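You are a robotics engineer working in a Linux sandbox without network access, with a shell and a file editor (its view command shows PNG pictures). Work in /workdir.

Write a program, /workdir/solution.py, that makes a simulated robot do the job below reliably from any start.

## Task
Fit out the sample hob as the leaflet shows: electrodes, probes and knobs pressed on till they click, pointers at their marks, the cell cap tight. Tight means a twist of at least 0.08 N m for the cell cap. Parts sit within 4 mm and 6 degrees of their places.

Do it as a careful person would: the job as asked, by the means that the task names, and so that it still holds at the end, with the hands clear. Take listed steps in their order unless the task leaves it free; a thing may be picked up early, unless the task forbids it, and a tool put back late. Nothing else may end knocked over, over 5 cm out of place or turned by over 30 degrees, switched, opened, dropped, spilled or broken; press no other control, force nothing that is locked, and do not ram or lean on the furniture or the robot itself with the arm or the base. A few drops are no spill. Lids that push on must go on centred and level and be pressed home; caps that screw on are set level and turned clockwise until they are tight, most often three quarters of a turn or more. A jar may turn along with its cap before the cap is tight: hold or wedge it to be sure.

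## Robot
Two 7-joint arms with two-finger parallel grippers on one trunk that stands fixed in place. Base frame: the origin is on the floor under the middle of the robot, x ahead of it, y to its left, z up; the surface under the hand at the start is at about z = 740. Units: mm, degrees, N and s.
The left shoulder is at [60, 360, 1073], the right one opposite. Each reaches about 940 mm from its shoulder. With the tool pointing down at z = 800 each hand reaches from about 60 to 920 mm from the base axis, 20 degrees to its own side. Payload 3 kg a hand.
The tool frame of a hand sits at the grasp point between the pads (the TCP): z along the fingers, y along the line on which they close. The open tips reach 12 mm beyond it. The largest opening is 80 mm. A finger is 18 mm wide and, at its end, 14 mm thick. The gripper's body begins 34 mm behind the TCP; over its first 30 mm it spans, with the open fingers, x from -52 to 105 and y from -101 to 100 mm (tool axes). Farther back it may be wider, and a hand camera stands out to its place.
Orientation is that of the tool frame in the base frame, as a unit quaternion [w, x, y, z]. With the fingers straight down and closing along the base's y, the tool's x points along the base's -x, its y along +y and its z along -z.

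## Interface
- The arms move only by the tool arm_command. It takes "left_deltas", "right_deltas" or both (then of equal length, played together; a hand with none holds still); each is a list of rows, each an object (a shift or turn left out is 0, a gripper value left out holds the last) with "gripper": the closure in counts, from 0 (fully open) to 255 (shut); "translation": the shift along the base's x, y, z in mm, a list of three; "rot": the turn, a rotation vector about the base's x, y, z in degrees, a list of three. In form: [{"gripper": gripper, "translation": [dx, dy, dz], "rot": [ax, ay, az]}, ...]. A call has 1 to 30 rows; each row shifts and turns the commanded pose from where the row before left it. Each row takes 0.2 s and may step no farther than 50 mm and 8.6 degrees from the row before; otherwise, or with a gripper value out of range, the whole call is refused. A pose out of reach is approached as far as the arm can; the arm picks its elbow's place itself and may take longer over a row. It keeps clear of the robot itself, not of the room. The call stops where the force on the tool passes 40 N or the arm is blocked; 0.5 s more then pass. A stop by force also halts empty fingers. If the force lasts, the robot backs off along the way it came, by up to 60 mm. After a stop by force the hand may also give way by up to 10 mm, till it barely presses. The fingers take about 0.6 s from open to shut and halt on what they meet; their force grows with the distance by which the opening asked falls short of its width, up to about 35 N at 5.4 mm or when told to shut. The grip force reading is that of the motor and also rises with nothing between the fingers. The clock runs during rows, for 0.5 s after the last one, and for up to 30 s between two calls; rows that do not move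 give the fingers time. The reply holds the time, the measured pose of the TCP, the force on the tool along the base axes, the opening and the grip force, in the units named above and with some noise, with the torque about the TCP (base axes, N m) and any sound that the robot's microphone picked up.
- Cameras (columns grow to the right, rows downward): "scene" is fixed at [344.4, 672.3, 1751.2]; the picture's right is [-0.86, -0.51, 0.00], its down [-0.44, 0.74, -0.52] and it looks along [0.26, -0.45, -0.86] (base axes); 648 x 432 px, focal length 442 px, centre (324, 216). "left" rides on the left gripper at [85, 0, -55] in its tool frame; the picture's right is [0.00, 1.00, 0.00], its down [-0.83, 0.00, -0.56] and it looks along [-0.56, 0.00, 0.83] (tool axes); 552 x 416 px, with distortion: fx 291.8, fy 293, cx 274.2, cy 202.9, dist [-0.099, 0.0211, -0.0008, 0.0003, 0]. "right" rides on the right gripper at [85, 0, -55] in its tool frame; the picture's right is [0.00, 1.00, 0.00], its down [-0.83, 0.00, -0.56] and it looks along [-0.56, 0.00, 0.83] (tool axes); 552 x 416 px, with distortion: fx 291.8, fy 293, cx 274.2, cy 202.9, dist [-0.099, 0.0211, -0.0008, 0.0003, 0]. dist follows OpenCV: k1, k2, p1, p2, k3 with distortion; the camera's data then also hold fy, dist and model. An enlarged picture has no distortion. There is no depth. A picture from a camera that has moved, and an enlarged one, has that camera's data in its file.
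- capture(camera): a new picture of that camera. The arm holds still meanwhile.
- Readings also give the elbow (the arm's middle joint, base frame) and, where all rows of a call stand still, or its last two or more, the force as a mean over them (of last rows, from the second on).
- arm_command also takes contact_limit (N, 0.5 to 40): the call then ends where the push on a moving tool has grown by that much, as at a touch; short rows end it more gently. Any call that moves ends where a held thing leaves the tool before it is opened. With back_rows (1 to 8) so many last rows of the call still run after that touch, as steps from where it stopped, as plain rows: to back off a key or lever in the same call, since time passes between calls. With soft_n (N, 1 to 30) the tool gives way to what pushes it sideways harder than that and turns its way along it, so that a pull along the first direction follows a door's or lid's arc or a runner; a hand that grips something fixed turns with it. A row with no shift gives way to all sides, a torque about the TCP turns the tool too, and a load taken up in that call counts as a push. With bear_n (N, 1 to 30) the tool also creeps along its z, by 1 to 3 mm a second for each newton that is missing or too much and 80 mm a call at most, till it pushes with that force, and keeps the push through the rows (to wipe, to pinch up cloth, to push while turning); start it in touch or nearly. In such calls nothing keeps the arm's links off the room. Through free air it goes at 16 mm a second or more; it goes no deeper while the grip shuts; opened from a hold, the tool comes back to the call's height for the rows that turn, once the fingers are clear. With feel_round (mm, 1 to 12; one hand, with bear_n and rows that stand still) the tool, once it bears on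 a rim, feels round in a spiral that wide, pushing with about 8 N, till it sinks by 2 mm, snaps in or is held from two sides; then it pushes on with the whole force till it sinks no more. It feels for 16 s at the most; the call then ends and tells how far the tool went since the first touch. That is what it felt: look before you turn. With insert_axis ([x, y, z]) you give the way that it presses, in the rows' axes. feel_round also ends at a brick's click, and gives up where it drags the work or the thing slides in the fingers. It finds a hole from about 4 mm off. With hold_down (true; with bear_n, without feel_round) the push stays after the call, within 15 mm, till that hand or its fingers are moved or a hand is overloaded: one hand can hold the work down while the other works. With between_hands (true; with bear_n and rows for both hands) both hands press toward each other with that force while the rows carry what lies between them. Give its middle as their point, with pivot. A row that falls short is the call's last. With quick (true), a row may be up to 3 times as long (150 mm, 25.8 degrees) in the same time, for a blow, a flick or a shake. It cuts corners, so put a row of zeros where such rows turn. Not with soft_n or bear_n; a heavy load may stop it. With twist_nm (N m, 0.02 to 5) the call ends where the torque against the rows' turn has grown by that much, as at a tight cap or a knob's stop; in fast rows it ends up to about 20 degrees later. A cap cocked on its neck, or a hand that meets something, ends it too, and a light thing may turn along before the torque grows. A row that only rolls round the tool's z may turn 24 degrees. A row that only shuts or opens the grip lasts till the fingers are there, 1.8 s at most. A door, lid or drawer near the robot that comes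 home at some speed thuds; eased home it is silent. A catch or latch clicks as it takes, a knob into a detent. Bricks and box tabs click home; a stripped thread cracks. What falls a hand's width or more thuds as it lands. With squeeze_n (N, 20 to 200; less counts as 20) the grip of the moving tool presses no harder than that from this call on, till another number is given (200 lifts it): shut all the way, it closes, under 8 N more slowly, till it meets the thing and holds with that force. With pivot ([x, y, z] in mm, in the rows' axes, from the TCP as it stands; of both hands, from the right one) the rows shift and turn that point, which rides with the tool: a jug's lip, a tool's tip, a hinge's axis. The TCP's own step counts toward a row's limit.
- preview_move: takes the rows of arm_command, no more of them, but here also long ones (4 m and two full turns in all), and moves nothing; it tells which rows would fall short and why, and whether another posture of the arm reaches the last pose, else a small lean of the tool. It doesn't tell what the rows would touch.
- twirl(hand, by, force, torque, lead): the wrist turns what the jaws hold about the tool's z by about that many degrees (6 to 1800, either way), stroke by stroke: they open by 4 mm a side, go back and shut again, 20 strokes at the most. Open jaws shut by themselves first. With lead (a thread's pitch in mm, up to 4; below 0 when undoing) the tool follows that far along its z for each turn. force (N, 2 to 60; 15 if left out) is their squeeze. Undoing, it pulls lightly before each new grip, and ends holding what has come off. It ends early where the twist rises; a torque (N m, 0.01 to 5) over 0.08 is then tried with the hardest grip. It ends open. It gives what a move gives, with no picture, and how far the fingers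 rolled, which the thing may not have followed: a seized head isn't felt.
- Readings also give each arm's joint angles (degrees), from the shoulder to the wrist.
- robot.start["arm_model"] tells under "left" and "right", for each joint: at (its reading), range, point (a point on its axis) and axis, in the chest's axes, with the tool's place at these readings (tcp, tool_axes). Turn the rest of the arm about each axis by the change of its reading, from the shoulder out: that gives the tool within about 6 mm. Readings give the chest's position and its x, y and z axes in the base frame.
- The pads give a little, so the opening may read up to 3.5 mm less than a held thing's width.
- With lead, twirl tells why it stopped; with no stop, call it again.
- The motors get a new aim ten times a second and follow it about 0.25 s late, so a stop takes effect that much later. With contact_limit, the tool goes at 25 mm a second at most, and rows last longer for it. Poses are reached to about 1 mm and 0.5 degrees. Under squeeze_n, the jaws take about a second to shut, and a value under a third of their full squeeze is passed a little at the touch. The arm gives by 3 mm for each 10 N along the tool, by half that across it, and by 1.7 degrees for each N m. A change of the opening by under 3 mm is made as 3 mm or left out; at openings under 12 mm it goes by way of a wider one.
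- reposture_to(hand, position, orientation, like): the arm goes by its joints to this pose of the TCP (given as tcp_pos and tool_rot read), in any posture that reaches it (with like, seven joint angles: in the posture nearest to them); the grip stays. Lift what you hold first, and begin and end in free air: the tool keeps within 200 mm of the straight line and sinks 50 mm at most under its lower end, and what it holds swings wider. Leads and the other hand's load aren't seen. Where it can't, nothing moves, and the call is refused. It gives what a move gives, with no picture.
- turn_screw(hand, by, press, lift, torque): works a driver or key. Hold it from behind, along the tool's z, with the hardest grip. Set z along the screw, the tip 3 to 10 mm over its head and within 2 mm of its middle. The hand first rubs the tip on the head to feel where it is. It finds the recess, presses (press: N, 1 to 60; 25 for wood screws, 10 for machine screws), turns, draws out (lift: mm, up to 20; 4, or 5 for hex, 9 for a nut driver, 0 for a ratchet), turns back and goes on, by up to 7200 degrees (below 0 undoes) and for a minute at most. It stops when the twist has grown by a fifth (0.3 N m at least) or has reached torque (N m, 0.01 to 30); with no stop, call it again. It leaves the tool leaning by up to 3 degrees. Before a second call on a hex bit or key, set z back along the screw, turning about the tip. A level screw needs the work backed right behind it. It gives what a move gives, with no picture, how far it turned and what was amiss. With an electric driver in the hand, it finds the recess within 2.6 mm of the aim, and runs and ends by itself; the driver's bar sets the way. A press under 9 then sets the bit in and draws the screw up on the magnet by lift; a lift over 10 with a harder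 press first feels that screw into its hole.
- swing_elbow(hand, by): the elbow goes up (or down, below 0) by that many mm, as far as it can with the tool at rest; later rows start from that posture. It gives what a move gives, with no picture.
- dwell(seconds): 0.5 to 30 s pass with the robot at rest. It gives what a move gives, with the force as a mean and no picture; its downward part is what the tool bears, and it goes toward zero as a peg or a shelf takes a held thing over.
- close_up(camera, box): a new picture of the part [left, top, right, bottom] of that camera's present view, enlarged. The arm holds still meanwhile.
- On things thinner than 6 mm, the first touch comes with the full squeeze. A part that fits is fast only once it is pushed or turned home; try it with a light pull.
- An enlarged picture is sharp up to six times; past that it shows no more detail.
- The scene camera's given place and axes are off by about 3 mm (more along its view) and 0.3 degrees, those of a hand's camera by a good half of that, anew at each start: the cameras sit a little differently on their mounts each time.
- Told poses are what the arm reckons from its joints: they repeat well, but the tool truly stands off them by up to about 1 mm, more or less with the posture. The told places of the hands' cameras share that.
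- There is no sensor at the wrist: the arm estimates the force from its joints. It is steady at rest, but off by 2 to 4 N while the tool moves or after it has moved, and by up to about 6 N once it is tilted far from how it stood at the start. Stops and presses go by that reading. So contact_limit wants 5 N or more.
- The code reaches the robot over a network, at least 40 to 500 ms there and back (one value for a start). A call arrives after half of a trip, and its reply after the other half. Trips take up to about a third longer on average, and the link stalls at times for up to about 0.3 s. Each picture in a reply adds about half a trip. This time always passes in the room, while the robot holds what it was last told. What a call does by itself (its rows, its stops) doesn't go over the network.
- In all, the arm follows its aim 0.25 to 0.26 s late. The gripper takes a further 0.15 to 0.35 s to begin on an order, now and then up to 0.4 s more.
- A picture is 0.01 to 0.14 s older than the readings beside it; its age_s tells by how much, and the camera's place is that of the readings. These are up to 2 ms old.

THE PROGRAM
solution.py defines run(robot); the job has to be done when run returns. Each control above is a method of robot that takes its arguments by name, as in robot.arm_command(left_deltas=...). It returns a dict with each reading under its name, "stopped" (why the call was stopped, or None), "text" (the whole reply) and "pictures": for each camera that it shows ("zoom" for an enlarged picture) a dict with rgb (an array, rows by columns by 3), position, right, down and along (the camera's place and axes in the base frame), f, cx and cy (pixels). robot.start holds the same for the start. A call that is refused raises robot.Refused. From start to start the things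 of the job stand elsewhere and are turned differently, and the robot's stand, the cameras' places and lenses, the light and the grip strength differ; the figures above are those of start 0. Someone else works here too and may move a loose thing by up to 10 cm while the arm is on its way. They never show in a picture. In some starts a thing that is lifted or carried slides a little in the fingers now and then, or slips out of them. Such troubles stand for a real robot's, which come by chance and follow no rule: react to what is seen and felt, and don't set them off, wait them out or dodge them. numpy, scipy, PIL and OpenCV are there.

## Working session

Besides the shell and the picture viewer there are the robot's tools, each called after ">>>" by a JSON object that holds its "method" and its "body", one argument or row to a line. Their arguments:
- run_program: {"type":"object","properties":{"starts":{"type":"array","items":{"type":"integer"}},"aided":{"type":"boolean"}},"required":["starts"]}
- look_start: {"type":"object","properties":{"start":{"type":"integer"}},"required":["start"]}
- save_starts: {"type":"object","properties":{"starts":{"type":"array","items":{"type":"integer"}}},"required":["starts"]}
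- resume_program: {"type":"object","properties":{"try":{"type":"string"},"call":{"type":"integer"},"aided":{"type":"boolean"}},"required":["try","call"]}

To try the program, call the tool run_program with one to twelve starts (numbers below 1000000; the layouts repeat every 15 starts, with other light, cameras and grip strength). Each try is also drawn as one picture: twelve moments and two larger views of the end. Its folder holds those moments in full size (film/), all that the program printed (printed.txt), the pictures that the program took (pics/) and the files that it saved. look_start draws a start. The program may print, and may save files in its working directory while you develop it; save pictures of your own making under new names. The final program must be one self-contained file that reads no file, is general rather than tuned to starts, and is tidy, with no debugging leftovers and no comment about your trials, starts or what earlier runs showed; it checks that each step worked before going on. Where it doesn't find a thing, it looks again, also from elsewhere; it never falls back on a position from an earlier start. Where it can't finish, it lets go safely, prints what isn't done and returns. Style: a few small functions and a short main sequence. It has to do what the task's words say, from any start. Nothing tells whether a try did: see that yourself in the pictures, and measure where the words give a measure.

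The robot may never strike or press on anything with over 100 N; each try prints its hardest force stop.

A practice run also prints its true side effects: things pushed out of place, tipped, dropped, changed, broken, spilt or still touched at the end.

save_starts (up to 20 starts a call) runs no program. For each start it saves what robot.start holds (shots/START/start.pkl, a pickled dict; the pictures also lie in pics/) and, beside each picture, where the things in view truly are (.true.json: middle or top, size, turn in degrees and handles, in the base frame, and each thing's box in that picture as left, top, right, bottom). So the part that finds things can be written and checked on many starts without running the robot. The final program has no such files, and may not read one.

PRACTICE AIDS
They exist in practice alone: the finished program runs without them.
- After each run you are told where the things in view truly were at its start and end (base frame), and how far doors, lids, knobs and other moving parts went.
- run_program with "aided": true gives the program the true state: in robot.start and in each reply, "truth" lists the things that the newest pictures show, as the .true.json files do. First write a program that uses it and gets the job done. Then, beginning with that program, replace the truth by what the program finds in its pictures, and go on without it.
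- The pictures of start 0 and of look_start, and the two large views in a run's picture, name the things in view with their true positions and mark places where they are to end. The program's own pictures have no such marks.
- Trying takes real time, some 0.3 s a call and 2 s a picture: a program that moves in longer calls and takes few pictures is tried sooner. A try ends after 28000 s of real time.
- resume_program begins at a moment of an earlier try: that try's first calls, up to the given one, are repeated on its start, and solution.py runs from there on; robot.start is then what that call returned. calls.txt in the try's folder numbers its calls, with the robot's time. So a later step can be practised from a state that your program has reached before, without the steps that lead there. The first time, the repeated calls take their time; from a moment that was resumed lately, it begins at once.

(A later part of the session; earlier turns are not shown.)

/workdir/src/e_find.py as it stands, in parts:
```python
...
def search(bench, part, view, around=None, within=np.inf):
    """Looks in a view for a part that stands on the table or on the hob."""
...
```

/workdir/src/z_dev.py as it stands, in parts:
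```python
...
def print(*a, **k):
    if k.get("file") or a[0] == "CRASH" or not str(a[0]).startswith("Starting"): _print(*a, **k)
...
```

>>> {"method": "run_program", "body": {
  "starts": [45,46,47,48,49,50,51,52,53,55,56,58],
  "aided": true
}}

```text
start 45: the program ran to its end; ended at 767 s after 412 calls; force stops 0; side effects: none; picture: runs/019_start45/film.png
truly, at the start (base frame, mm): drip pan middle [618.0, 442.0, 747.0], turned -95.0 degrees; burner crown middle [826.0, 608.0, 753.0], turned -99.0 degrees; flame ring middle [700.0, 588.0, 746.0], turned -80.0 degrees; centre cap middle [567.0, 276.0, 748.0], turned -73.0 degrees; pan support middle [821.0, 422.0, 769.0], turned -89.0 degrees; knob seal middle [577.0, 566.0, 743.0], turned -80.0 degrees; drip pan middle [619.0, -252.0, 747.0], turned -89.0 degrees; burner crown middle [820.0, -385.0, 753.0], turned -118.0 degrees; flame ring middle [688.0, -418.0, 746.0], turned -102.0 degrees; centre cap middle [583.0, -77.0, 748.0], turned -71.0 degrees; pan support middle [866.0, -225.0, 769.0], turned -86.0 degrees; knob seal middle [590.0, -390.0, 743.0], turned -106.0 degrees; igniter cell middle [588.0, 100.0, 769.0], turned -90.0 degrees; burner electrode middle [588.0, 195.0, 767.0], turned -90.0 degrees; flame probe middle [588.0, 150.0, 767.0], turned -90.0 degrees; pointer knob middle [588.0, 328.0, 751.0], turned -90.0 degrees
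truly, at the end (base frame, mm): drip pan middle [809.0, 222.0, 805.0], turned -93.0 degrees; burner crown middle [810.0, 222.0, 816.0], turned -99.0 degrees; flame ring middle [810.0, 222.0, 828.0], turned -81.0 degrees; centre cap middle [811.0, 222.0, 828.0], turned -73.0 degrees; pan support middle [810.0, 222.0, 827.0], turned -90.0 degrees; knob seal middle [686.0, 176.0, 801.0], turned -79.0 degrees; drip pan middle [810.0, -22.0, 805.0], turned -131.0 degrees; burner crown middle [810.0, -22.0, 816.0], turned -102.0 degrees; flame ring middle [809.0, -22.0, 828.0], turned -133.0 degrees; centre cap middle [811.0, -22.0, 828.0], turned -72.0 degrees; pan support middle [811.0, -22.0, 827.0], turned -90.0 degrees; knob seal middle [684.0, 26.0, 801.0], turned -113.0 degrees; igniter cell middle [686.0, 100.0, 797.0], turned 113.0 degrees; burner electrode middle [832.0, 222.0, 822.0], turned -90.0 degrees; flame probe middle [789.0, 222.0, 822.0], turned -90.0 degrees; pointer knob middle [685.0, 175.0, 817.0], turned -90.0 degrees

start 46: the program ran to its end; ended at 776 s after 429 calls; force stops 0; side effects: none; picture: runs/019_start46/film.png
truly, at the start (base frame, mm): drip pan middle [632.0, 446.0, 747.0], turned -93.0 degrees; burner crown middle [844.0, 590.0, 753.0], turned -70.0 degrees; flame ring middle [707.0, 625.0, 746.0], turned -88.0 degrees; centre cap middle [576.0, 262.0, 748.0], turned -59.0 degrees; pan support middle [830.0, 435.0, 769.0], turned -90.0 degrees; knob seal middle [610.0, 593.0, 743.0], turned -99.0 degrees; drip pan middle [679.0, -258.0, 747.0], turned -89.0 degrees; burner crown middle [846.0, -405.0, 753.0], turned -54.0 degrees; flame ring middle [688.0, -402.0, 746.0], turned -81.0 degrees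; centre cap middle [568.0, -64.0, 748.0], turned -69.0 degrees; pan support middle [858.0, -228.0, 769.0], turned -100.0 degrees; knob seal middle [593.0, -411.0, 743.0], turned -96.0 degrees; igniter cell middle [588.0, 100.0, 769.0], turned -90.0 degrees; burner electrode middle [588.0, 195.0, 767.0], turned -90.0 degrees; flame probe middle [588.0, 150.0, 767.0], turned -90.0 degrees; pointer knob middle [569.0, 327.0, 751.0], turned -99.0 degrees
truly, at the end (base frame, mm): drip pan middle [809.0, 222.0, 805.0], turned -93.0 degrees; burner crown middle [811.0, 223.0, 816.0], turned -66.0 degrees; flame ring middle [811.0, 223.0, 828.0], turned -90.0 degrees; centre cap middle [811.0, 222.0, 828.0], turned -59.0 degrees; pan support middle [810.0, 222.0, 827.0], turned -90.0 degrees; knob seal middle [685.0, 175.0, 801.0], turned -99.0 degrees; drip pan middle [811.0, -24.0, 805.0], turned -94.0 degrees; burner crown middle [810.0, -22.0, 816.0], turned -38.0 degrees; flame ring middle [811.0, -22.0, 828.0], turned -112.0 degrees; centre cap middle [810.0, -22.0, 828.0], turned -39.0 degrees; pan support middle [812.0, -23.0, 827.0], turned -90.0 degrees; knob seal middle [685.0, 25.0, 801.0], turned -97.0 degrees; igniter cell middle [686.0, 100.0, 797.0], turned 105.0 degrees; burner electrode middle [832.0, 222.0, 822.0], turned -90.0 degrees; flame probe middle [789.0, 222.0, 821.0], turned -89.0 degrees; pointer knob middle [685.0, 175.0, 817.0], turned -89.0 degrees

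start 47: the program ran to its end; ended at 766 s after 398 calls; force stops 0; side effects: none; picture: runs/019_start47/film.png
truly, at the start (base frame, mm): drip pan middle [641.0, 436.0, 747.0], turned -86.0 degrees; burner crown middle [865.0, 623.0, 753.0], turned -120.0 degrees; flame ring middle [702.0, 585.0, 746.0], turned -76.0 degrees; centre cap middle [597.0, 275.0, 748.0], turned -122.0 degrees; pan support middle [830.0, 422.0, 769.0], turned -88.0 degrees; knob seal middle [568.0, 552.0, 743.0], turned -82.0 degrees; drip pan middle [648.0, -247.0, 747.0], turned -81.0 degrees; burner crown middle [872.0, -410.0, 753.0], turned -103.0 degrees; flame ring middle [708.0, -410.0, 746.0], turned -92.0 degrees; centre cap middle [561.0, -73.0, 748.0], turned -69.0 degrees; pan support middle [844.0, -233.0, 769.0], turned -96.0 degrees; knob seal middle [597.0, -373.0, 743.0], turned -53.0 degrees; igniter cell middle [588.0, 100.0, 769.0], turned -90.0 degrees; burner electrode middle [588.0, 195.0, 767.0], turned -90.0 degrees; flame probe middle [588.0, 150.0, 767.0], turned -90.0 degrees; pointer knob middle [588.0, 328.0, 751.0], turned -90.0 degrees
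truly, at the end (base frame, mm): drip pan middle [810.0, 222.0, 805.0], turned -87.0 degrees; burner crown middle [811.0, 222.0, 816.0], turned -120.0 degrees; flame ring middle [811.0, 221.0, 828.0], turned -76.0 degrees; centre cap middle [811.0, 222.0, 828.0], turned -122.0 degrees; pan support middle [811.0, 222.0, 827.0], turned -90.0 degrees; knob seal middle [685.0, 174.0, 801.0], turned -81.0 degrees; drip pan middle [811.0, -23.0, 805.0], turned -117.0 degrees; burner crown middle [810.0, -22.0, 816.0], turned -88.0 degrees; flame ring middle [810.0, -22.0, 828.0], turned -124.0 degrees; centre cap middle [811.0, -22.0, 828.0], turned -25.0 degrees; pan support middle [810.0, -23.0, 827.0], turned -90.0 degrees; knob seal middle [685.0, 25.0, 801.0], turned -54.0 degrees; igniter cell middle [685.0, 100.0, 797.0], turned 90.0 degrees; burner electrode middle [832.0, 222.0, 822.0], turned -90.0 degrees; flame probe middle [789.0, 222.0, 822.0], turned -89.0 degrees; pointer knob middle [685.0, 175.0, 817.0], turned -90.0 degrees

start 48: the program ran to its end; ended at 717 s after 405 calls; force stops 0; side effects: none; picture: runs/019_start48/film.png
truly, at the start (base frame, mm): drip pan middle [623.0, 443.0, 747.0], turned -100.0 degrees; burner crown middle [902.0, 621.0, 753.0], turned -60.0 degrees; flame ring middle [689.0, 623.0, 746.0], turned -82.0 degrees; centre cap middle [599.0, 277.0, 748.0], turned -100.0 degrees; pan support middle [821.0, 427.0, 769.0], turned -89.0 degrees; knob seal middle [569.0, 588.0, 743.0], turned -78.0 degrees; drip pan middle [624.0, -245.0, 747.0], turned -100.0 degrees; burner crown middle [874.0, -424.0, 753.0], turned -78.0 degrees; flame ring middle [704.0, -410.0, 746.0], turned -109.0 degrees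; centre cap middle [602.0, -60.0, 748.0], turned -72.0 degrees; pan support middle [845.0, -232.0, 769.0], turned -91.0 degrees; knob seal middle [587.0, -375.0, 743.0], turned -54.0 degrees; igniter cell middle [588.0, 100.0, 769.0], turned -90.0 degrees; burner electrode middle [588.0, 195.0, 767.0], turned -90.0 degrees; flame probe middle [588.0, 150.0, 767.0], turned -90.0 degrees; pointer knob middle [595.0, 328.0, 751.0], turned -90.0 degrees
truly, at the end (base frame, mm): drip pan middle [810.0, 222.0, 805.0], turned -96.0 degrees; burner crown middle [810.0, 222.0, 816.0], turned -61.0 degrees; flame ring middle [811.0, 223.0, 828.0], turned -83.0 degrees; centre cap middle [810.0, 222.0, 828.0], turned -100.0 degrees; pan support middle [810.0, 222.0, 827.0], turned -90.0 degrees; knob seal middle [686.0, 175.0, 801.0], turned -67.0 degrees; drip pan middle [810.0, -23.0, 805.0], turned -117.0 degrees; burner crown middle [810.0, -21.0, 816.0], turned -63.0 degrees; flame ring middle [811.0, -22.0, 828.0], turned -141.0 degrees; centre cap middle [810.0, -22.0, 828.0], turned -67.0 degrees; pan support middle [810.0, -24.0, 827.0], turned -90.0 degrees; knob seal middle [686.0, 25.0, 801.0], turned -55.0 degrees; igniter cell middle [686.0, 99.0, 797.0], turned 105.0 degrees; burner electrode middle [832.0, 222.0, 822.0], turned -90.0 degrees; flame probe middle [789.0, 222.0, 822.0], turned -99.0 degrees; pointer knob middle [685.0, 175.0, 817.0], turned -90.0 degrees

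start 49: the program ran to its end; ended at 59 s after 28 calls; force stops 0; side effects: hob body is still touched; picture: runs/019_start49/film.png
truly, at the start (base frame, mm): drip pan middle [614.0, 432.0, 747.0], turned -92.0 degrees; burner crown middle [861.0, 616.0, 753.0], turned -66.0 degrees; flame ring middle [702.0, 589.0, 746.0], turned -99.0 degrees; centre cap middle [562.0, 260.0, 748.0], turned -69.0 degrees; pan support middle [818.0, 436.0, 769.0], turned -92.0 degrees; knob seal middle [593.0, 611.0, 743.0], turned -121.0 degrees; drip pan middle [651.0, -247.0, 747.0], turned -98.0 degrees; burner crown middle [832.0, -393.0, 753.0], turned -83.0 degrees; flame ring middle [706.0, -417.0, 746.0], turned -79.0 degrees; centre cap middle [564.0, -58.0, 748.0], turned -82.0 degrees; pan support middle [846.0, -237.0, 769.0], turned -84.0 degrees; knob seal middle [586.0, -409.0, 743.0], turned -84.0 degrees; igniter cell middle [588.0, 100.0, 769.0], turned -90.0 degrees; burner electrode middle [588.0, 195.0, 767.0], turned -90.0 degrees; flame probe middle [588.0, 150.0, 767.0], turned -90.0 degrees; pointer knob middle [593.0, 316.0, 751.0], turned -99.0 degrees
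truly, at the end (base frame, mm): drip pan middle [614.0, 432.0, 747.0], turned -92.0 degrees; burner crown middle [861.0, 616.0, 753.0], turned -66.0 degrees; flame ring middle [702.0, 589.0, 746.0], turned -99.0 degrees; centre cap middle [562.0, 260.0, 748.0], turned -69.0 degrees; pan support middle [818.0, 436.0, 769.0], turned -92.0 degrees; knob seal middle [593.0, 611.0, 743.0], turned -121.0 degrees; drip pan middle [651.0, -247.0, 747.0], turned -98.0 degrees; burner crown middle [832.0, -393.0, 753.0], turned -83.0 degrees; flame ring middle [706.0, -417.0, 746.0], turned -79.0 degrees; centre cap middle [564.0, -58.0, 748.0], turned -82.0 degrees; pan support middle [846.0, -237.0, 769.0], turned -84.0 degrees; knob seal middle [586.0, -409.0, 743.0], turned -84.0 degrees; igniter cell middle [588.0, 100.0, 769.0], turned -90.0 degrees; burner electrode middle [588.0, 195.0, 767.0], turned -90.0 degrees; flame probe middle [588.0, 150.0, 767.0], turned -90.0 degrees; pointer knob middle [593.0, 316.0, 751.0], turned -99.0 degrees
CRASH

start 50: the program ran to its end; ended at 682 s after 389 calls; force stops 0; side effects: none; picture: runs/019_start50/film.png
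truly, at the start (base frame, mm): drip pan middle [634.0, 437.0, 747.0], turned -90.0 degrees; burner crown middle [827.0, 621.0, 753.0], turned -100.0 degrees; flame ring middle [688.0, 600.0, 746.0], turned -108.0 degrees; centre cap middle [555.0, 258.0, 748.0], turned -78.0 degrees; pan support middle [830.0, 435.0, 769.0], turned -90.0 degrees; knob seal middle [587.0, 560.0, 743.0], turned -107.0 degrees; drip pan middle [628.0, -234.0, 747.0], turned -88.0 degrees; burner crown middle [890.0, -400.0, 753.0], turned -82.0 degrees; flame ring middle [711.0, -429.0, 746.0], turned -95.0 degrees; centre cap middle [586.0, -66.0, 748.0], turned -91.0 degrees; pan support middle [826.0, -225.0, 769.0], turned -97.0 degrees; knob seal middle [592.0, -397.0, 743.0], turned -88.0 degrees; igniter cell middle [588.0, 100.0, 769.0], turned -90.0 degrees; burner electrode middle [588.0, 195.0, 767.0], turned -90.0 degrees; flame probe middle [588.0, 150.0, 767.0], turned -90.0 degrees; pointer knob middle [611.0, 305.0, 751.0], turned -99.0 degrees
truly, at the end (base frame, mm): drip pan middle [810.0, 223.0, 805.0], turned -93.0 degrees; burner crown middle [811.0, 222.0, 816.0], turned -100.0 degrees; flame ring middle [811.0, 223.0, 828.0], turned -63.0 degrees; centre cap middle [811.0, -22.0, 828.0], turned -78.0 degrees; pan support middle [811.0, 224.0, 827.0], turned -90.0 degrees; knob seal middle [685.0, 175.0, 801.0], turned -113.0 degrees; drip pan middle [810.0, -24.0, 805.0], turned -132.0 degrees; burner crown middle [811.0, -23.0, 816.0], turned -82.0 degrees; flame ring middle [811.0, -22.0, 828.0], turned -126.0 degrees; centre cap middle [810.0, 222.0, 828.0], turned -86.0 degrees; pan support middle [812.0, -24.0, 827.0], turned -90.0 degrees; knob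 seal middle [685.0, 24.0, 801.0], turned -81.0 degrees; burner electrode middle [831.0, 222.0, 822.0], turned -90.0 degrees; flame probe middle [789.0, 222.0, 822.0], turned -89.0 degrees; pointer knob middle [685.0, 175.0, 817.0], turned -90.0 degrees; burner electrode middle [831.0, -22.0, 822.0], turned -75.0 degrees

start 51: the program ran to its end; ended at 735 s after 444 calls; force stops 1, the hardest at 40 N; side effects: none; picture: runs/019_start51/film.png
truly, at the start (base frame, mm): drip pan middle [635.0, 454.0, 747.0], turned -88.0 degrees; burner crown middle [833.0, 626.0, 753.0], turned -124.0 degrees; flame ring middle [713.0, 629.0, 746.0], turned -91.0 degrees; centre cap middle [612.0, 277.0, 748.0], turned -80.0 degrees; pan support middle [826.0, 432.0, 769.0], turned -92.0 degrees; knob seal middle [616.0, 587.0, 743.0], turned -64.0 degrees; drip pan middle [677.0, -243.0, 747.0], turned -99.0 degrees; burner crown middle [835.0, -402.0, 753.0], turned -83.0 degrees; flame ring middle [706.0, -406.0, 746.0], turned -77.0 degrees; centre cap middle [559.0, -76.0, 748.0], turned -84.0 degrees; pan support middle [863.0, -246.0, 769.0], turned -94.0 degrees; knob seal middle [592.0, -391.0, 743.0], turned -70.0 degrees; igniter cell middle [588.0, 100.0, 769.0], turned -90.0 degrees; burner electrode middle [588.0, 195.0, 767.0], turned -90.0 degrees; flame probe middle [588.0, 150.0, 767.0], turned -90.0 degrees; pointer knob middle [608.0, 343.0, 751.0], turned -69.0 degrees
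truly, at the end (base frame, mm): drip pan middle [811.0, 222.0, 805.0], turned -91.0 degrees; burner crown middle [811.0, 222.0, 816.0], turned -125.0 degrees; flame ring middle [812.0, 222.0, 828.0], turned -91.0 degrees; centre cap middle [811.0, 222.0, 828.0], turned -82.0 degrees; pan support middle [811.0, 221.0, 827.0], turned -90.0 degrees; knob seal middle [685.0, 174.0, 801.0], turned -67.0 degrees; drip pan middle [811.0, -23.0, 805.0], turned -132.0 degrees; burner crown middle [810.0, -22.0, 816.0], turned -68.0 degrees; flame ring middle [810.0, -22.0, 828.0], turned -108.0 degrees; centre cap middle [810.0, -22.0, 828.0], turned -69.0 degrees; pan support middle [811.0, -23.0, 827.0], turned -90.0 degrees; knob seal middle [684.0, 25.0, 801.0], turned -68.0 degrees; igniter cell middle [685.0, 100.0, 797.0], turned 90.0 degrees; burner electrode middle [832.0, 222.0, 822.0], turned -90.0 degrees; flame probe middle [788.0, 222.0, 822.0], turned -88.0 degrees; pointer knob middle [685.0, 175.0, 817.0], turned -90.0 degrees

start 52: the program ran to its end; ended at 722 s after 390 calls; force stops 1, the hardest at 42 N; side effects: none; picture: runs/019_start52/film.png
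truly, at the start (base frame, mm): drip pan middle [615.0, 436.0, 747.0], turned -90.0 degrees; burner crown middle [850.0, 614.0, 753.0], turned -57.0 degrees; flame ring middle [707.0, 597.0, 746.0], turned -91.0 degrees; centre cap middle [608.0, 265.0, 748.0], turned -61.0 degrees; pan support middle [817.0, 440.0, 769.0], turned -89.0 degrees; knob seal middle [562.0, 569.0, 743.0], turned -95.0 degrees; drip pan middle [653.0, -255.0, 747.0], turned -87.0 degrees; burner crown middle [917.0, -399.0, 753.0], turned -64.0 degrees; flame ring middle [700.0, -421.0, 746.0], turned -104.0 degrees; centre cap middle [575.0, -76.0, 748.0], turned -99.0 degrees; pan support middle [835.0, -232.0, 769.0], turned -92.0 degrees; knob seal middle [582.0, -401.0, 743.0], turned -78.0 degrees; igniter cell middle [588.0, 100.0, 769.0], turned -90.0 degrees; burner electrode middle [588.0, 195.0, 767.0], turned -90.0 degrees; flame probe middle [588.0, 150.0, 767.0], turned -90.0 degrees; pointer knob middle [603.0, 325.0, 751.0], turned -79.0 degrees
truly, at the end (base frame, mm): drip pan middle [811.0, 222.0, 805.0], turned -94.0 degrees; burner crown middle [810.0, 222.0, 816.0], turned -58.0 degrees; flame ring middle [809.0, 223.0, 828.0], turned -119.0 degrees; centre cap middle [810.0, 223.0, 828.0], turned -61.0 degrees; pan support middle [811.0, 221.0, 827.0], turned -90.0 degrees; knob seal middle [685.0, 175.0, 801.0], turned -112.0 degrees; drip pan middle [809.0, -21.0, 805.0], turned -116.0 degrees; burner crown middle [810.0, -22.0, 816.0], turned -64.0 degrees; flame ring middle [810.0, -22.0, 828.0], turned -118.0 degrees; centre cap middle [811.0, -22.0, 828.0], turned -99.0 degrees; pan support middle [809.0, -22.0, 827.0], turned -90.0 degrees; knob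 seal middle [685.0, 24.0, 801.0], turned -76.0 degrees; igniter cell middle [685.0, 100.0, 797.0], turned 105.0 degrees; burner electrode middle [832.0, 222.0, 822.0], turned 90.0 degrees; flame probe middle [789.0, 222.0, 822.0], turned -91.0 degrees; pointer knob middle [685.0, 175.0, 817.0], turned -90.0 degrees

start 53: the program ran to its end; ended at 736 s after 386 calls; force stops 0; side effects: none; picture: runs/019_start53/film.png
truly, at the start (base frame, mm): drip pan middle [638.0, 447.0, 747.0], turned -99.0 degrees; burner crown middle [846.0, 604.0, 753.0], turned -104.0 degrees; flame ring middle [693.0, 596.0, 746.0], turned -98.0 degrees; centre cap middle [566.0, 258.0, 748.0], turned -89.0 degrees; pan support middle [827.0, 435.0, 769.0], turned -91.0 degrees; knob seal middle [573.0, 608.0, 743.0], turned -89.0 degrees; drip pan middle [627.0, -235.0, 747.0], turned -90.0 degrees; burner crown middle [868.0, -407.0, 753.0], turned -112.0 degrees; flame ring middle [689.0, -371.0, 746.0], turned -94.0 degrees; centre cap middle [596.0, -61.0, 748.0], turned -92.0 degrees; pan support middle [918.0, -238.0, 769.0], turned -88.0 degrees; knob seal middle [593.0, -363.0, 743.0], turned -98.0 degrees; igniter cell middle [588.0, 100.0, 769.0], turned -90.0 degrees; burner electrode middle [588.0, 195.0, 767.0], turned -90.0 degrees; flame probe middle [588.0, 150.0, 767.0], turned -90.0 degrees; pointer knob middle [578.0, 329.0, 751.0], turned -105.0 degrees
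truly, at the end (base frame, mm): drip pan middle [810.0, 223.0, 805.0], turned -94.0 degrees; burner crown middle [811.0, 223.0, 816.0], turned -105.0 degrees; flame ring middle [811.0, 224.0, 828.0], turned -99.0 degrees; centre cap middle [811.0, 222.0, 828.0], turned -89.0 degrees; pan support middle [811.0, 223.0, 827.0], turned -90.0 degrees; knob seal middle [686.0, 175.0, 801.0], turned -113.0 degrees; drip pan middle [811.0, -22.0, 805.0], turned -95.0 degrees; burner crown middle [809.0, -22.0, 816.0], turned -97.0 degrees; flame ring middle [810.0, -22.0, 828.0], turned -125.0 degrees; centre cap middle [810.0, -22.0, 828.0], turned -107.0 degrees; pan support middle [812.0, -23.0, 827.0], turned -90.0 degrees; knob seal middle [685.0, 25.0, 801.0], turned -99.0 degrees; igniter cell middle [686.0, 100.0, 797.0], turned 105.0 degrees; burner electrode middle [832.0, 222.0, 822.0], turned -90.0 degrees; flame probe middle [789.0, 222.0, 822.0], turned -90.0 degrees; pointer knob middle [685.0, 175.0, 817.0], turned -90.0 degrees

start 55: the program ran to its end; ended at 664 s after 381 calls; force stops 0; side effects: none; picture: runs/019_start55/film.png
truly, at the start (base frame, mm): drip pan middle [642.0, 450.0, 747.0], turned -87.0 degrees; burner crown middle [854.0, 636.0, 753.0], turned -79.0 degrees; flame ring middle [703.0, 594.0, 746.0], turned -101.0 degrees; centre cap middle [614.0, 260.0, 748.0], turned -87.0 degrees; pan support middle [835.0, 416.0, 769.0], turned -91.0 degrees; knob seal middle [613.0, 571.0, 743.0], turned -87.0 degrees; drip pan middle [678.0, -242.0, 747.0], turned -87.0 degrees; burner crown middle [884.0, -430.0, 753.0], turned -76.0 degrees; flame ring middle [690.0, -384.0, 746.0], turned -97.0 degrees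; centre cap middle [561.0, -58.0, 748.0], turned -118.0 degrees; pan support middle [859.0, -239.0, 769.0], turned -80.0 degrees; knob seal middle [587.0, -418.0, 743.0], turned -96.0 degrees; igniter cell middle [588.0, 100.0, 769.0], turned -90.0 degrees; burner electrode middle [588.0, 195.0, 767.0], turned -90.0 degrees; flame probe middle [588.0, 150.0, 767.0], turned -90.0 degrees; pointer knob middle [554.0, 299.0, 751.0], turned -90.0 degrees
truly, at the end (base frame, mm): drip pan middle [811.0, 221.0, 805.0], turned -88.0 degrees; burner crown middle [810.0, 221.0, 816.0], turned -79.0 degrees; flame ring middle [810.0, 222.0, 828.0], turned -101.0 degrees; centre cap middle [810.0, 221.0, 828.0], turned -87.0 degrees; pan support middle [812.0, 220.0, 827.0], turned -90.0 degrees; knob seal middle [685.0, 174.0, 801.0], turned -112.0 degrees; drip pan middle [810.0, -22.0, 805.0], turned -90.0 degrees; burner crown middle [810.0, -22.0, 816.0], turned -76.0 degrees; flame ring middle [810.0, -23.0, 828.0], turned -113.0 degrees; centre cap middle [810.0, -22.0, 828.0], turned -118.0 degrees; pan support middle [811.0, -22.0, 827.0], turned -90.0 degrees; knob seal middle [686.0, 25.0, 801.0], turned -96.0 degrees; igniter cell middle [686.0, 100.0, 797.0], turned 105.0 degrees; burner electrode middle [832.0, 222.0, 822.0], turned -90.0 degrees; flame probe middle [789.0, 222.0, 822.0], turned -89.0 degrees; pointer knob middle [685.0, 175.0, 817.0], turned -90.0 degrees

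start 56: the program ran to its end; ended at 842 s after 444 calls; force stops 1, the hardest at 40 N; side effects: none; picture: runs/019_start56/film.png
truly, at the start (base frame, mm): drip pan middle [643.0, 436.0, 747.0], turned -90.0 degrees; burner crown middle [821.0, 599.0, 753.0], turned -100.0 degrees; flame ring middle [685.0, 585.0, 746.0], turned -100.0 degrees; centre cap middle [582.0, 271.0, 748.0], turned -82.0 degrees; pan support middle [825.0, 428.0, 769.0], turned -96.0 degrees; knob seal middle [590.0, 590.0, 743.0], turned -110.0 degrees; drip pan middle [625.0, -249.0, 747.0], turned -83.0 degrees; burner crown middle [844.0, -394.0, 753.0], turned -91.0 degrees; flame ring middle [687.0, -404.0, 746.0], turned -93.0 degrees; centre cap middle [553.0, -61.0, 748.0], turned -84.0 degrees; pan support middle [823.0, -227.0, 769.0], turned -85.0 degrees; knob seal middle [585.0, -413.0, 743.0], turned -72.0 degrees; igniter cell middle [588.0, 100.0, 769.0], turned -90.0 degrees; burner electrode middle [588.0, 195.0, 767.0], turned -90.0 degrees; flame probe middle [588.0, 150.0, 767.0], turned -90.0 degrees; pointer knob middle [605.0, 323.0, 751.0], turned -96.0 degrees
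truly, at the end (base frame, mm): drip pan middle [810.0, 222.0, 805.0], turned -94.0 degrees; burner crown middle [811.0, 222.0, 816.0], turned -101.0 degrees; flame ring middle [810.0, 222.0, 828.0], turned 19.0 degrees; centre cap middle [811.0, 222.0, 828.0], turned -82.0 degrees; pan support middle [810.0, 224.0, 827.0], turned -90.0 degrees; knob seal middle [685.0, 176.0, 801.0], turned -113.0 degrees; drip pan middle [810.0, -23.0, 805.0], turned -109.0 degrees; burner crown middle [810.0, -21.0, 816.0], turned -77.0 degrees; flame ring middle [809.0, -21.0, 828.0], turned 164.0 degrees; centre cap middle [811.0, -21.0, 840.0], turned 12.0 degrees; pan support middle [810.0, -23.0, 827.0], turned -90.0 degrees; knob seal middle [685.0, 24.0, 801.0], turned -67.0 degrees; igniter cell middle [684.0, 100.0, 797.0], turned 78.0 degrees; burner electrode middle [831.0, 222.0, 822.0], turned -89.0 degrees; flame probe middle [788.0, 222.0, 822.0], turned -89.0 degrees; pointer knob middle [685.0, 175.0, 817.0], turned -90.0 degrees

start 58: the program ran to its end; ended at 791 s after 405 calls; force stops 0; side effects: none; picture: runs/019_start58/film.png
truly, at the start (base frame, mm): drip pan middle [645.0, 430.0, 747.0], turned -90.0 degrees; flame ring middle [696.0, 577.0, 746.0], turned -86.0 degrees; centre cap middle [604.0, 261.0, 748.0], turned -91.0 degrees; pan support middle [817.0, 428.0, 769.0], turned -95.0 degrees; knob seal middle [583.0, 565.0, 743.0], turned -71.0 degrees; drip pan middle [677.0, -235.0, 747.0], turned -90.0 degrees; burner crown middle [851.0, -417.0, 753.0], turned -74.0 degrees; flame ring middle [707.0, -381.0, 746.0], turned -84.0 degrees; centre cap middle [587.0, -70.0, 748.0], turned -101.0 degrees;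 pan support middle [868.0, -240.0, 769.0], turned -87.0 degrees; knob seal middle [563.0, -404.0, 743.0], turned -94.0 degrees; igniter cell middle [588.0, 100.0, 769.0], turned -90.0 degrees; burner electrode middle [588.0, 195.0, 767.0], turned -90.0 degrees; flame probe middle [588.0, 150.0, 767.0], turned -90.0 degrees; pointer knob middle [612.0, 309.0, 751.0], turned -90.0 degrees; burner electrode middle [588.0, 5.0, 767.0], turned -90.0 degrees
truly, at the end (base frame, mm): drip pan middle [809.0, 221.0, 805.0], turned -94.0 degrees; burner crown middle [810.0, 222.0, 816.0], turned -93.0 degrees; flame ring middle [811.0, 222.0, 828.0], turned -86.0 degrees; centre cap middle [811.0, 222.0, 828.0], turned -91.0 degrees; pan support middle [810.0, 221.0, 827.0], turned -90.0 degrees; knob seal middle [684.0, 175.0, 801.0], turned -98.0 degrees; drip pan middle [810.0, -22.0, 805.0], turned -107.0 degrees; burner crown middle [811.0, -22.0, 816.0], turned -59.0 degrees; flame ring middle [811.0, -22.0, 828.0], turned -117.0 degrees; centre cap middle [810.0, -22.0, 828.0], turned -86.0 degrees; pan support middle [811.0, -23.0, 827.0], turned -90.0 degrees; knob seal middle [686.0, 25.0, 801.0], turned -94.0 degrees; igniter cell middle [686.0, 100.0, 797.0], turned 105.0 degrees; burner electrode middle [832.0, 222.0, 822.0], turned -90.0 degrees; flame probe middle [789.0, 222.0, 822.0], turned -89.0 degrees; pointer knob middle [685.0, 175.0, 817.0], turned -90.0 degrees
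```

```bash
cd /workdir && cat > rep.py <<'E'
import sys,re,glob
for d in sorted(glob.glob(f'runs/{sys.argv[1]}_*'),key=lambda d:int(d.split('start')[1])):
    print('==',d[5:])
    for l in open(d+'/log.txt'):
        if re.search(r'SETBACK|LOST|FELL|UNSURE|AWK|GAVE|ROOM|UNTW|Error|Setback|FOUND|UNDONE|! (?!heard: snap|stopped: the twist|stopped in row)',l):
            l=re.sub(r"(left|right) hand's ",lambda m:m[1][0]+'.',l);l=re.sub(r'\s+',' ',l).replace('[ ','[').replace(' ]',']');l=re.sub(r'^\d+s ','',l)
            l=re.sub(r'; the commanded.*|\(the readings.*','',l);print('  ',l[:140])
E
python rep.py 019
```

```text
== 019_start45
   c323 p80 ! fingers rolled: 887.0 
   c323 p80 ! strokes: 7 
   c351 p87 SETBACK r.knob seal the fingers didn't close on the r.knob seal 
   c356 p88 LOST r.knob seal the r.knob seal isn't where it was 
== 019_start46
   c96 p26 UNTWIST [68. 24.4 -72. 121.1 28.9 54.7 -20.3] 
   c202 p51 SETBACK l.crown stopped in row 5 (left hand): the held thing left the tool
   c203 p51 FELL l.crown [838. 535.8 860.8] 
   c211 p54 LOST l.crown the l.crown isn't where it was 
   c253 p66 AWKWARD r.flame ring [781.5 -49.9 839.7 135. 0.5 -0.2] 696.63 
   c300 p78 SETBACK r.pan support stopped in row 2 (right hand): the held thing left the tool
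   c301 p78 FELL r.pan support [859.3 -228.6 761.] 
   c337 p87 ROOM l.cell cap 40.38 [] [] 
   c356 p91 ! fingers rolled: 886.0 
   c356 p91 ! strokes: 7 
== 019_start47
   c298 p75 ROOM l.cell cap 80.93 [] [] 
   c317 p79 ! fingers rolled: 887.0 
   c317 p79 ! strokes: 7 
== 019_start48
   c143 p36 SETBACK r.centre cap the fingers didn't close on the r.centre cap 
   c148 p37 LOST r.centre cap the r.centre cap isn't where it was 
   c234 p60 SETBACK r.flame ring the r.flame ring doesn't go in 
   c336 p83 ! fingers rolled: 886.0 
   c336 p83 ! strokes: 7 
== 019_start49
    raise Setback("can't measure the burner") 
   <run_path>.Setback: can't measure the burner 
== 019_start50
   c231 p58 SETBACK l.flame ring stopped in row 4 (left hand): the held thing left the tool
   c232 p58 FELL l.flame ring [692.3 586.9 860.5] 
   c320 p80 ! fingers rolled: 886.0 
   c320 p80 ! strokes: 7 
   c377 p95 UNSURE l.knob 
== 019_start51
   c167 p42 UNSURE l.centre cap 
   c284 p71 ROOM l.cell cap 65.46 [] [] 
   c303 p75 ! fingers rolled: 886.0 
   c303 p75 ! strokes: 7 
   c334 p83 SETBACK r.knob seal stopped in row 1 (right hand): the force on the tool passed its limit at 40 N 
   c335 p83 FELL r.knob seal [686.2 25.5 798.] 
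   c343 p86 LOST r.knob seal can't measure the r.knob seal 
   c361 p95 SETBACK r.knob seal can't find the r.knob seal 
   c366 p96 LOST r.knob seal the r.knob seal isn't where it was 
   c384 p105 SETBACK r.knob seal can't find the r.knob seal 
   c389 p106 LOST r.knob seal the r.knob seal isn't where it was 
   c407 p115 SETBACK r.knob seal can't find the r.knob seal 
   c410 p115 GAVE UP r.knob seal 
   c410 p115 ROOM r.knob inf [] [] 
   c410 p115 SETBACK r.knob no room or reach for gripping the r.knob 
   c413 p115 ROOM r.knob inf [] [] 
   c413 p115 SETBACK r.knob no room or reach for gripping the r.knob 
   c416 p115 ROOM r.knob inf [] [] 
   c416 p115 SETBACK r.knob no room or reach for gripping the r.knob 
   c419 p115 ROOM r.knob inf [] [] 
   c419 p115 SETBACK r.knob no room or reach for gripping the r.knob 
   c422 p115 GAVE UP r.knob 
== 019_start52
   c166 p42 UNSURE l.centre cap 
   c302 p75 ! fingers rolled: 886.0 
   c302 p75 ! strokes: 7 
   c349 p87 SETBACK r.knob stopped in row 13 (right hand): the force on the tool passed its limit at 42 N 
   c351 p87 ! heard: pop 
== 019_start53
   c118 p29 SETBACK r.drip pan the fingers met something above the r.drip pan 
   c123 p30 LOST r.drip pan the r.drip pan isn't where it was 
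   c294 p74 ROOM l.cell cap 42.35 [] [] 
   c313 p78 ! fingers rolled: 887.0 
   c313 p78 ! strokes: 7 
== 019_start55
   c176 p45 UNSURE l.centre cap 
   c293 p74 ROOM l.cell cap 40.36 [] [] 
   c312 p78 ! fingers rolled: 887.0 
   c312 p78 ! strokes: 7 
== 019_start56
   c102 p25 SETBACK r.flame probe the r.flame probe doesn't click 
   c112 p27 LOST r.flame probe can't measure the r.flame probe 
   c112 p27 SETBACK r.flame probe can't find the r.flame probe 
   c117 p28 LOST r.flame probe can't measure the r.flame probe 
   c117 p28 SETBACK r.flame probe can't find the r.flame probe 
   c122 p29 LOST r.flame probe can't measure the r.flame probe 
   c122 p29 SETBACK r.flame probe can't find the r.flame probe 
   c125 p29 GAVE UP r.flame probe 
   c157 p37 LOST r.centre cap the r.centre cap isn't where it was 
   c167 p40 ! heard: thud 
   c167 p40 SETBACK r.centre cap stopped in row 5 (right hand): the held thing left the tool
   c168 p40 FELL r.centre cap [667.3 -43.1 860.7] 
   c176 p43 LOST r.centre cap the r.centre cap isn't where it was 
   c197 p49 ! heard: pop 
   c344 p86 ROOM l.cell cap 44.94 [] [] 
   c367 p91 ! fingers rolled: 887.0 
   c367 p91 ! strokes: 7 
   c432 p108 UNSURE l.knob 
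== 019_start58
   c120 p29 SETBACK r.drip pan the fingers didn't close on the r.drip pan 
   c125 p30 LOST r.drip pan the r.drip pan isn't where it was 
   c173 p43 ROOM l.centre cap 45.34 ["l.knob"] [np.float64(18.075908636484403)] 
   c230 p57 ROOM r.flame ring 41.64 [] [] 
   c307 p76 ROOM l.cell cap 41.31 [] [] 
   c326 p80 ! fingers rolled: 886.0 
   c326 p80 ! strokes: 7 
   c346 p86 AWKWARD l.knob seal [685.6 175.4 810.7 -135.1 -2. -1.4] 572.25 
```

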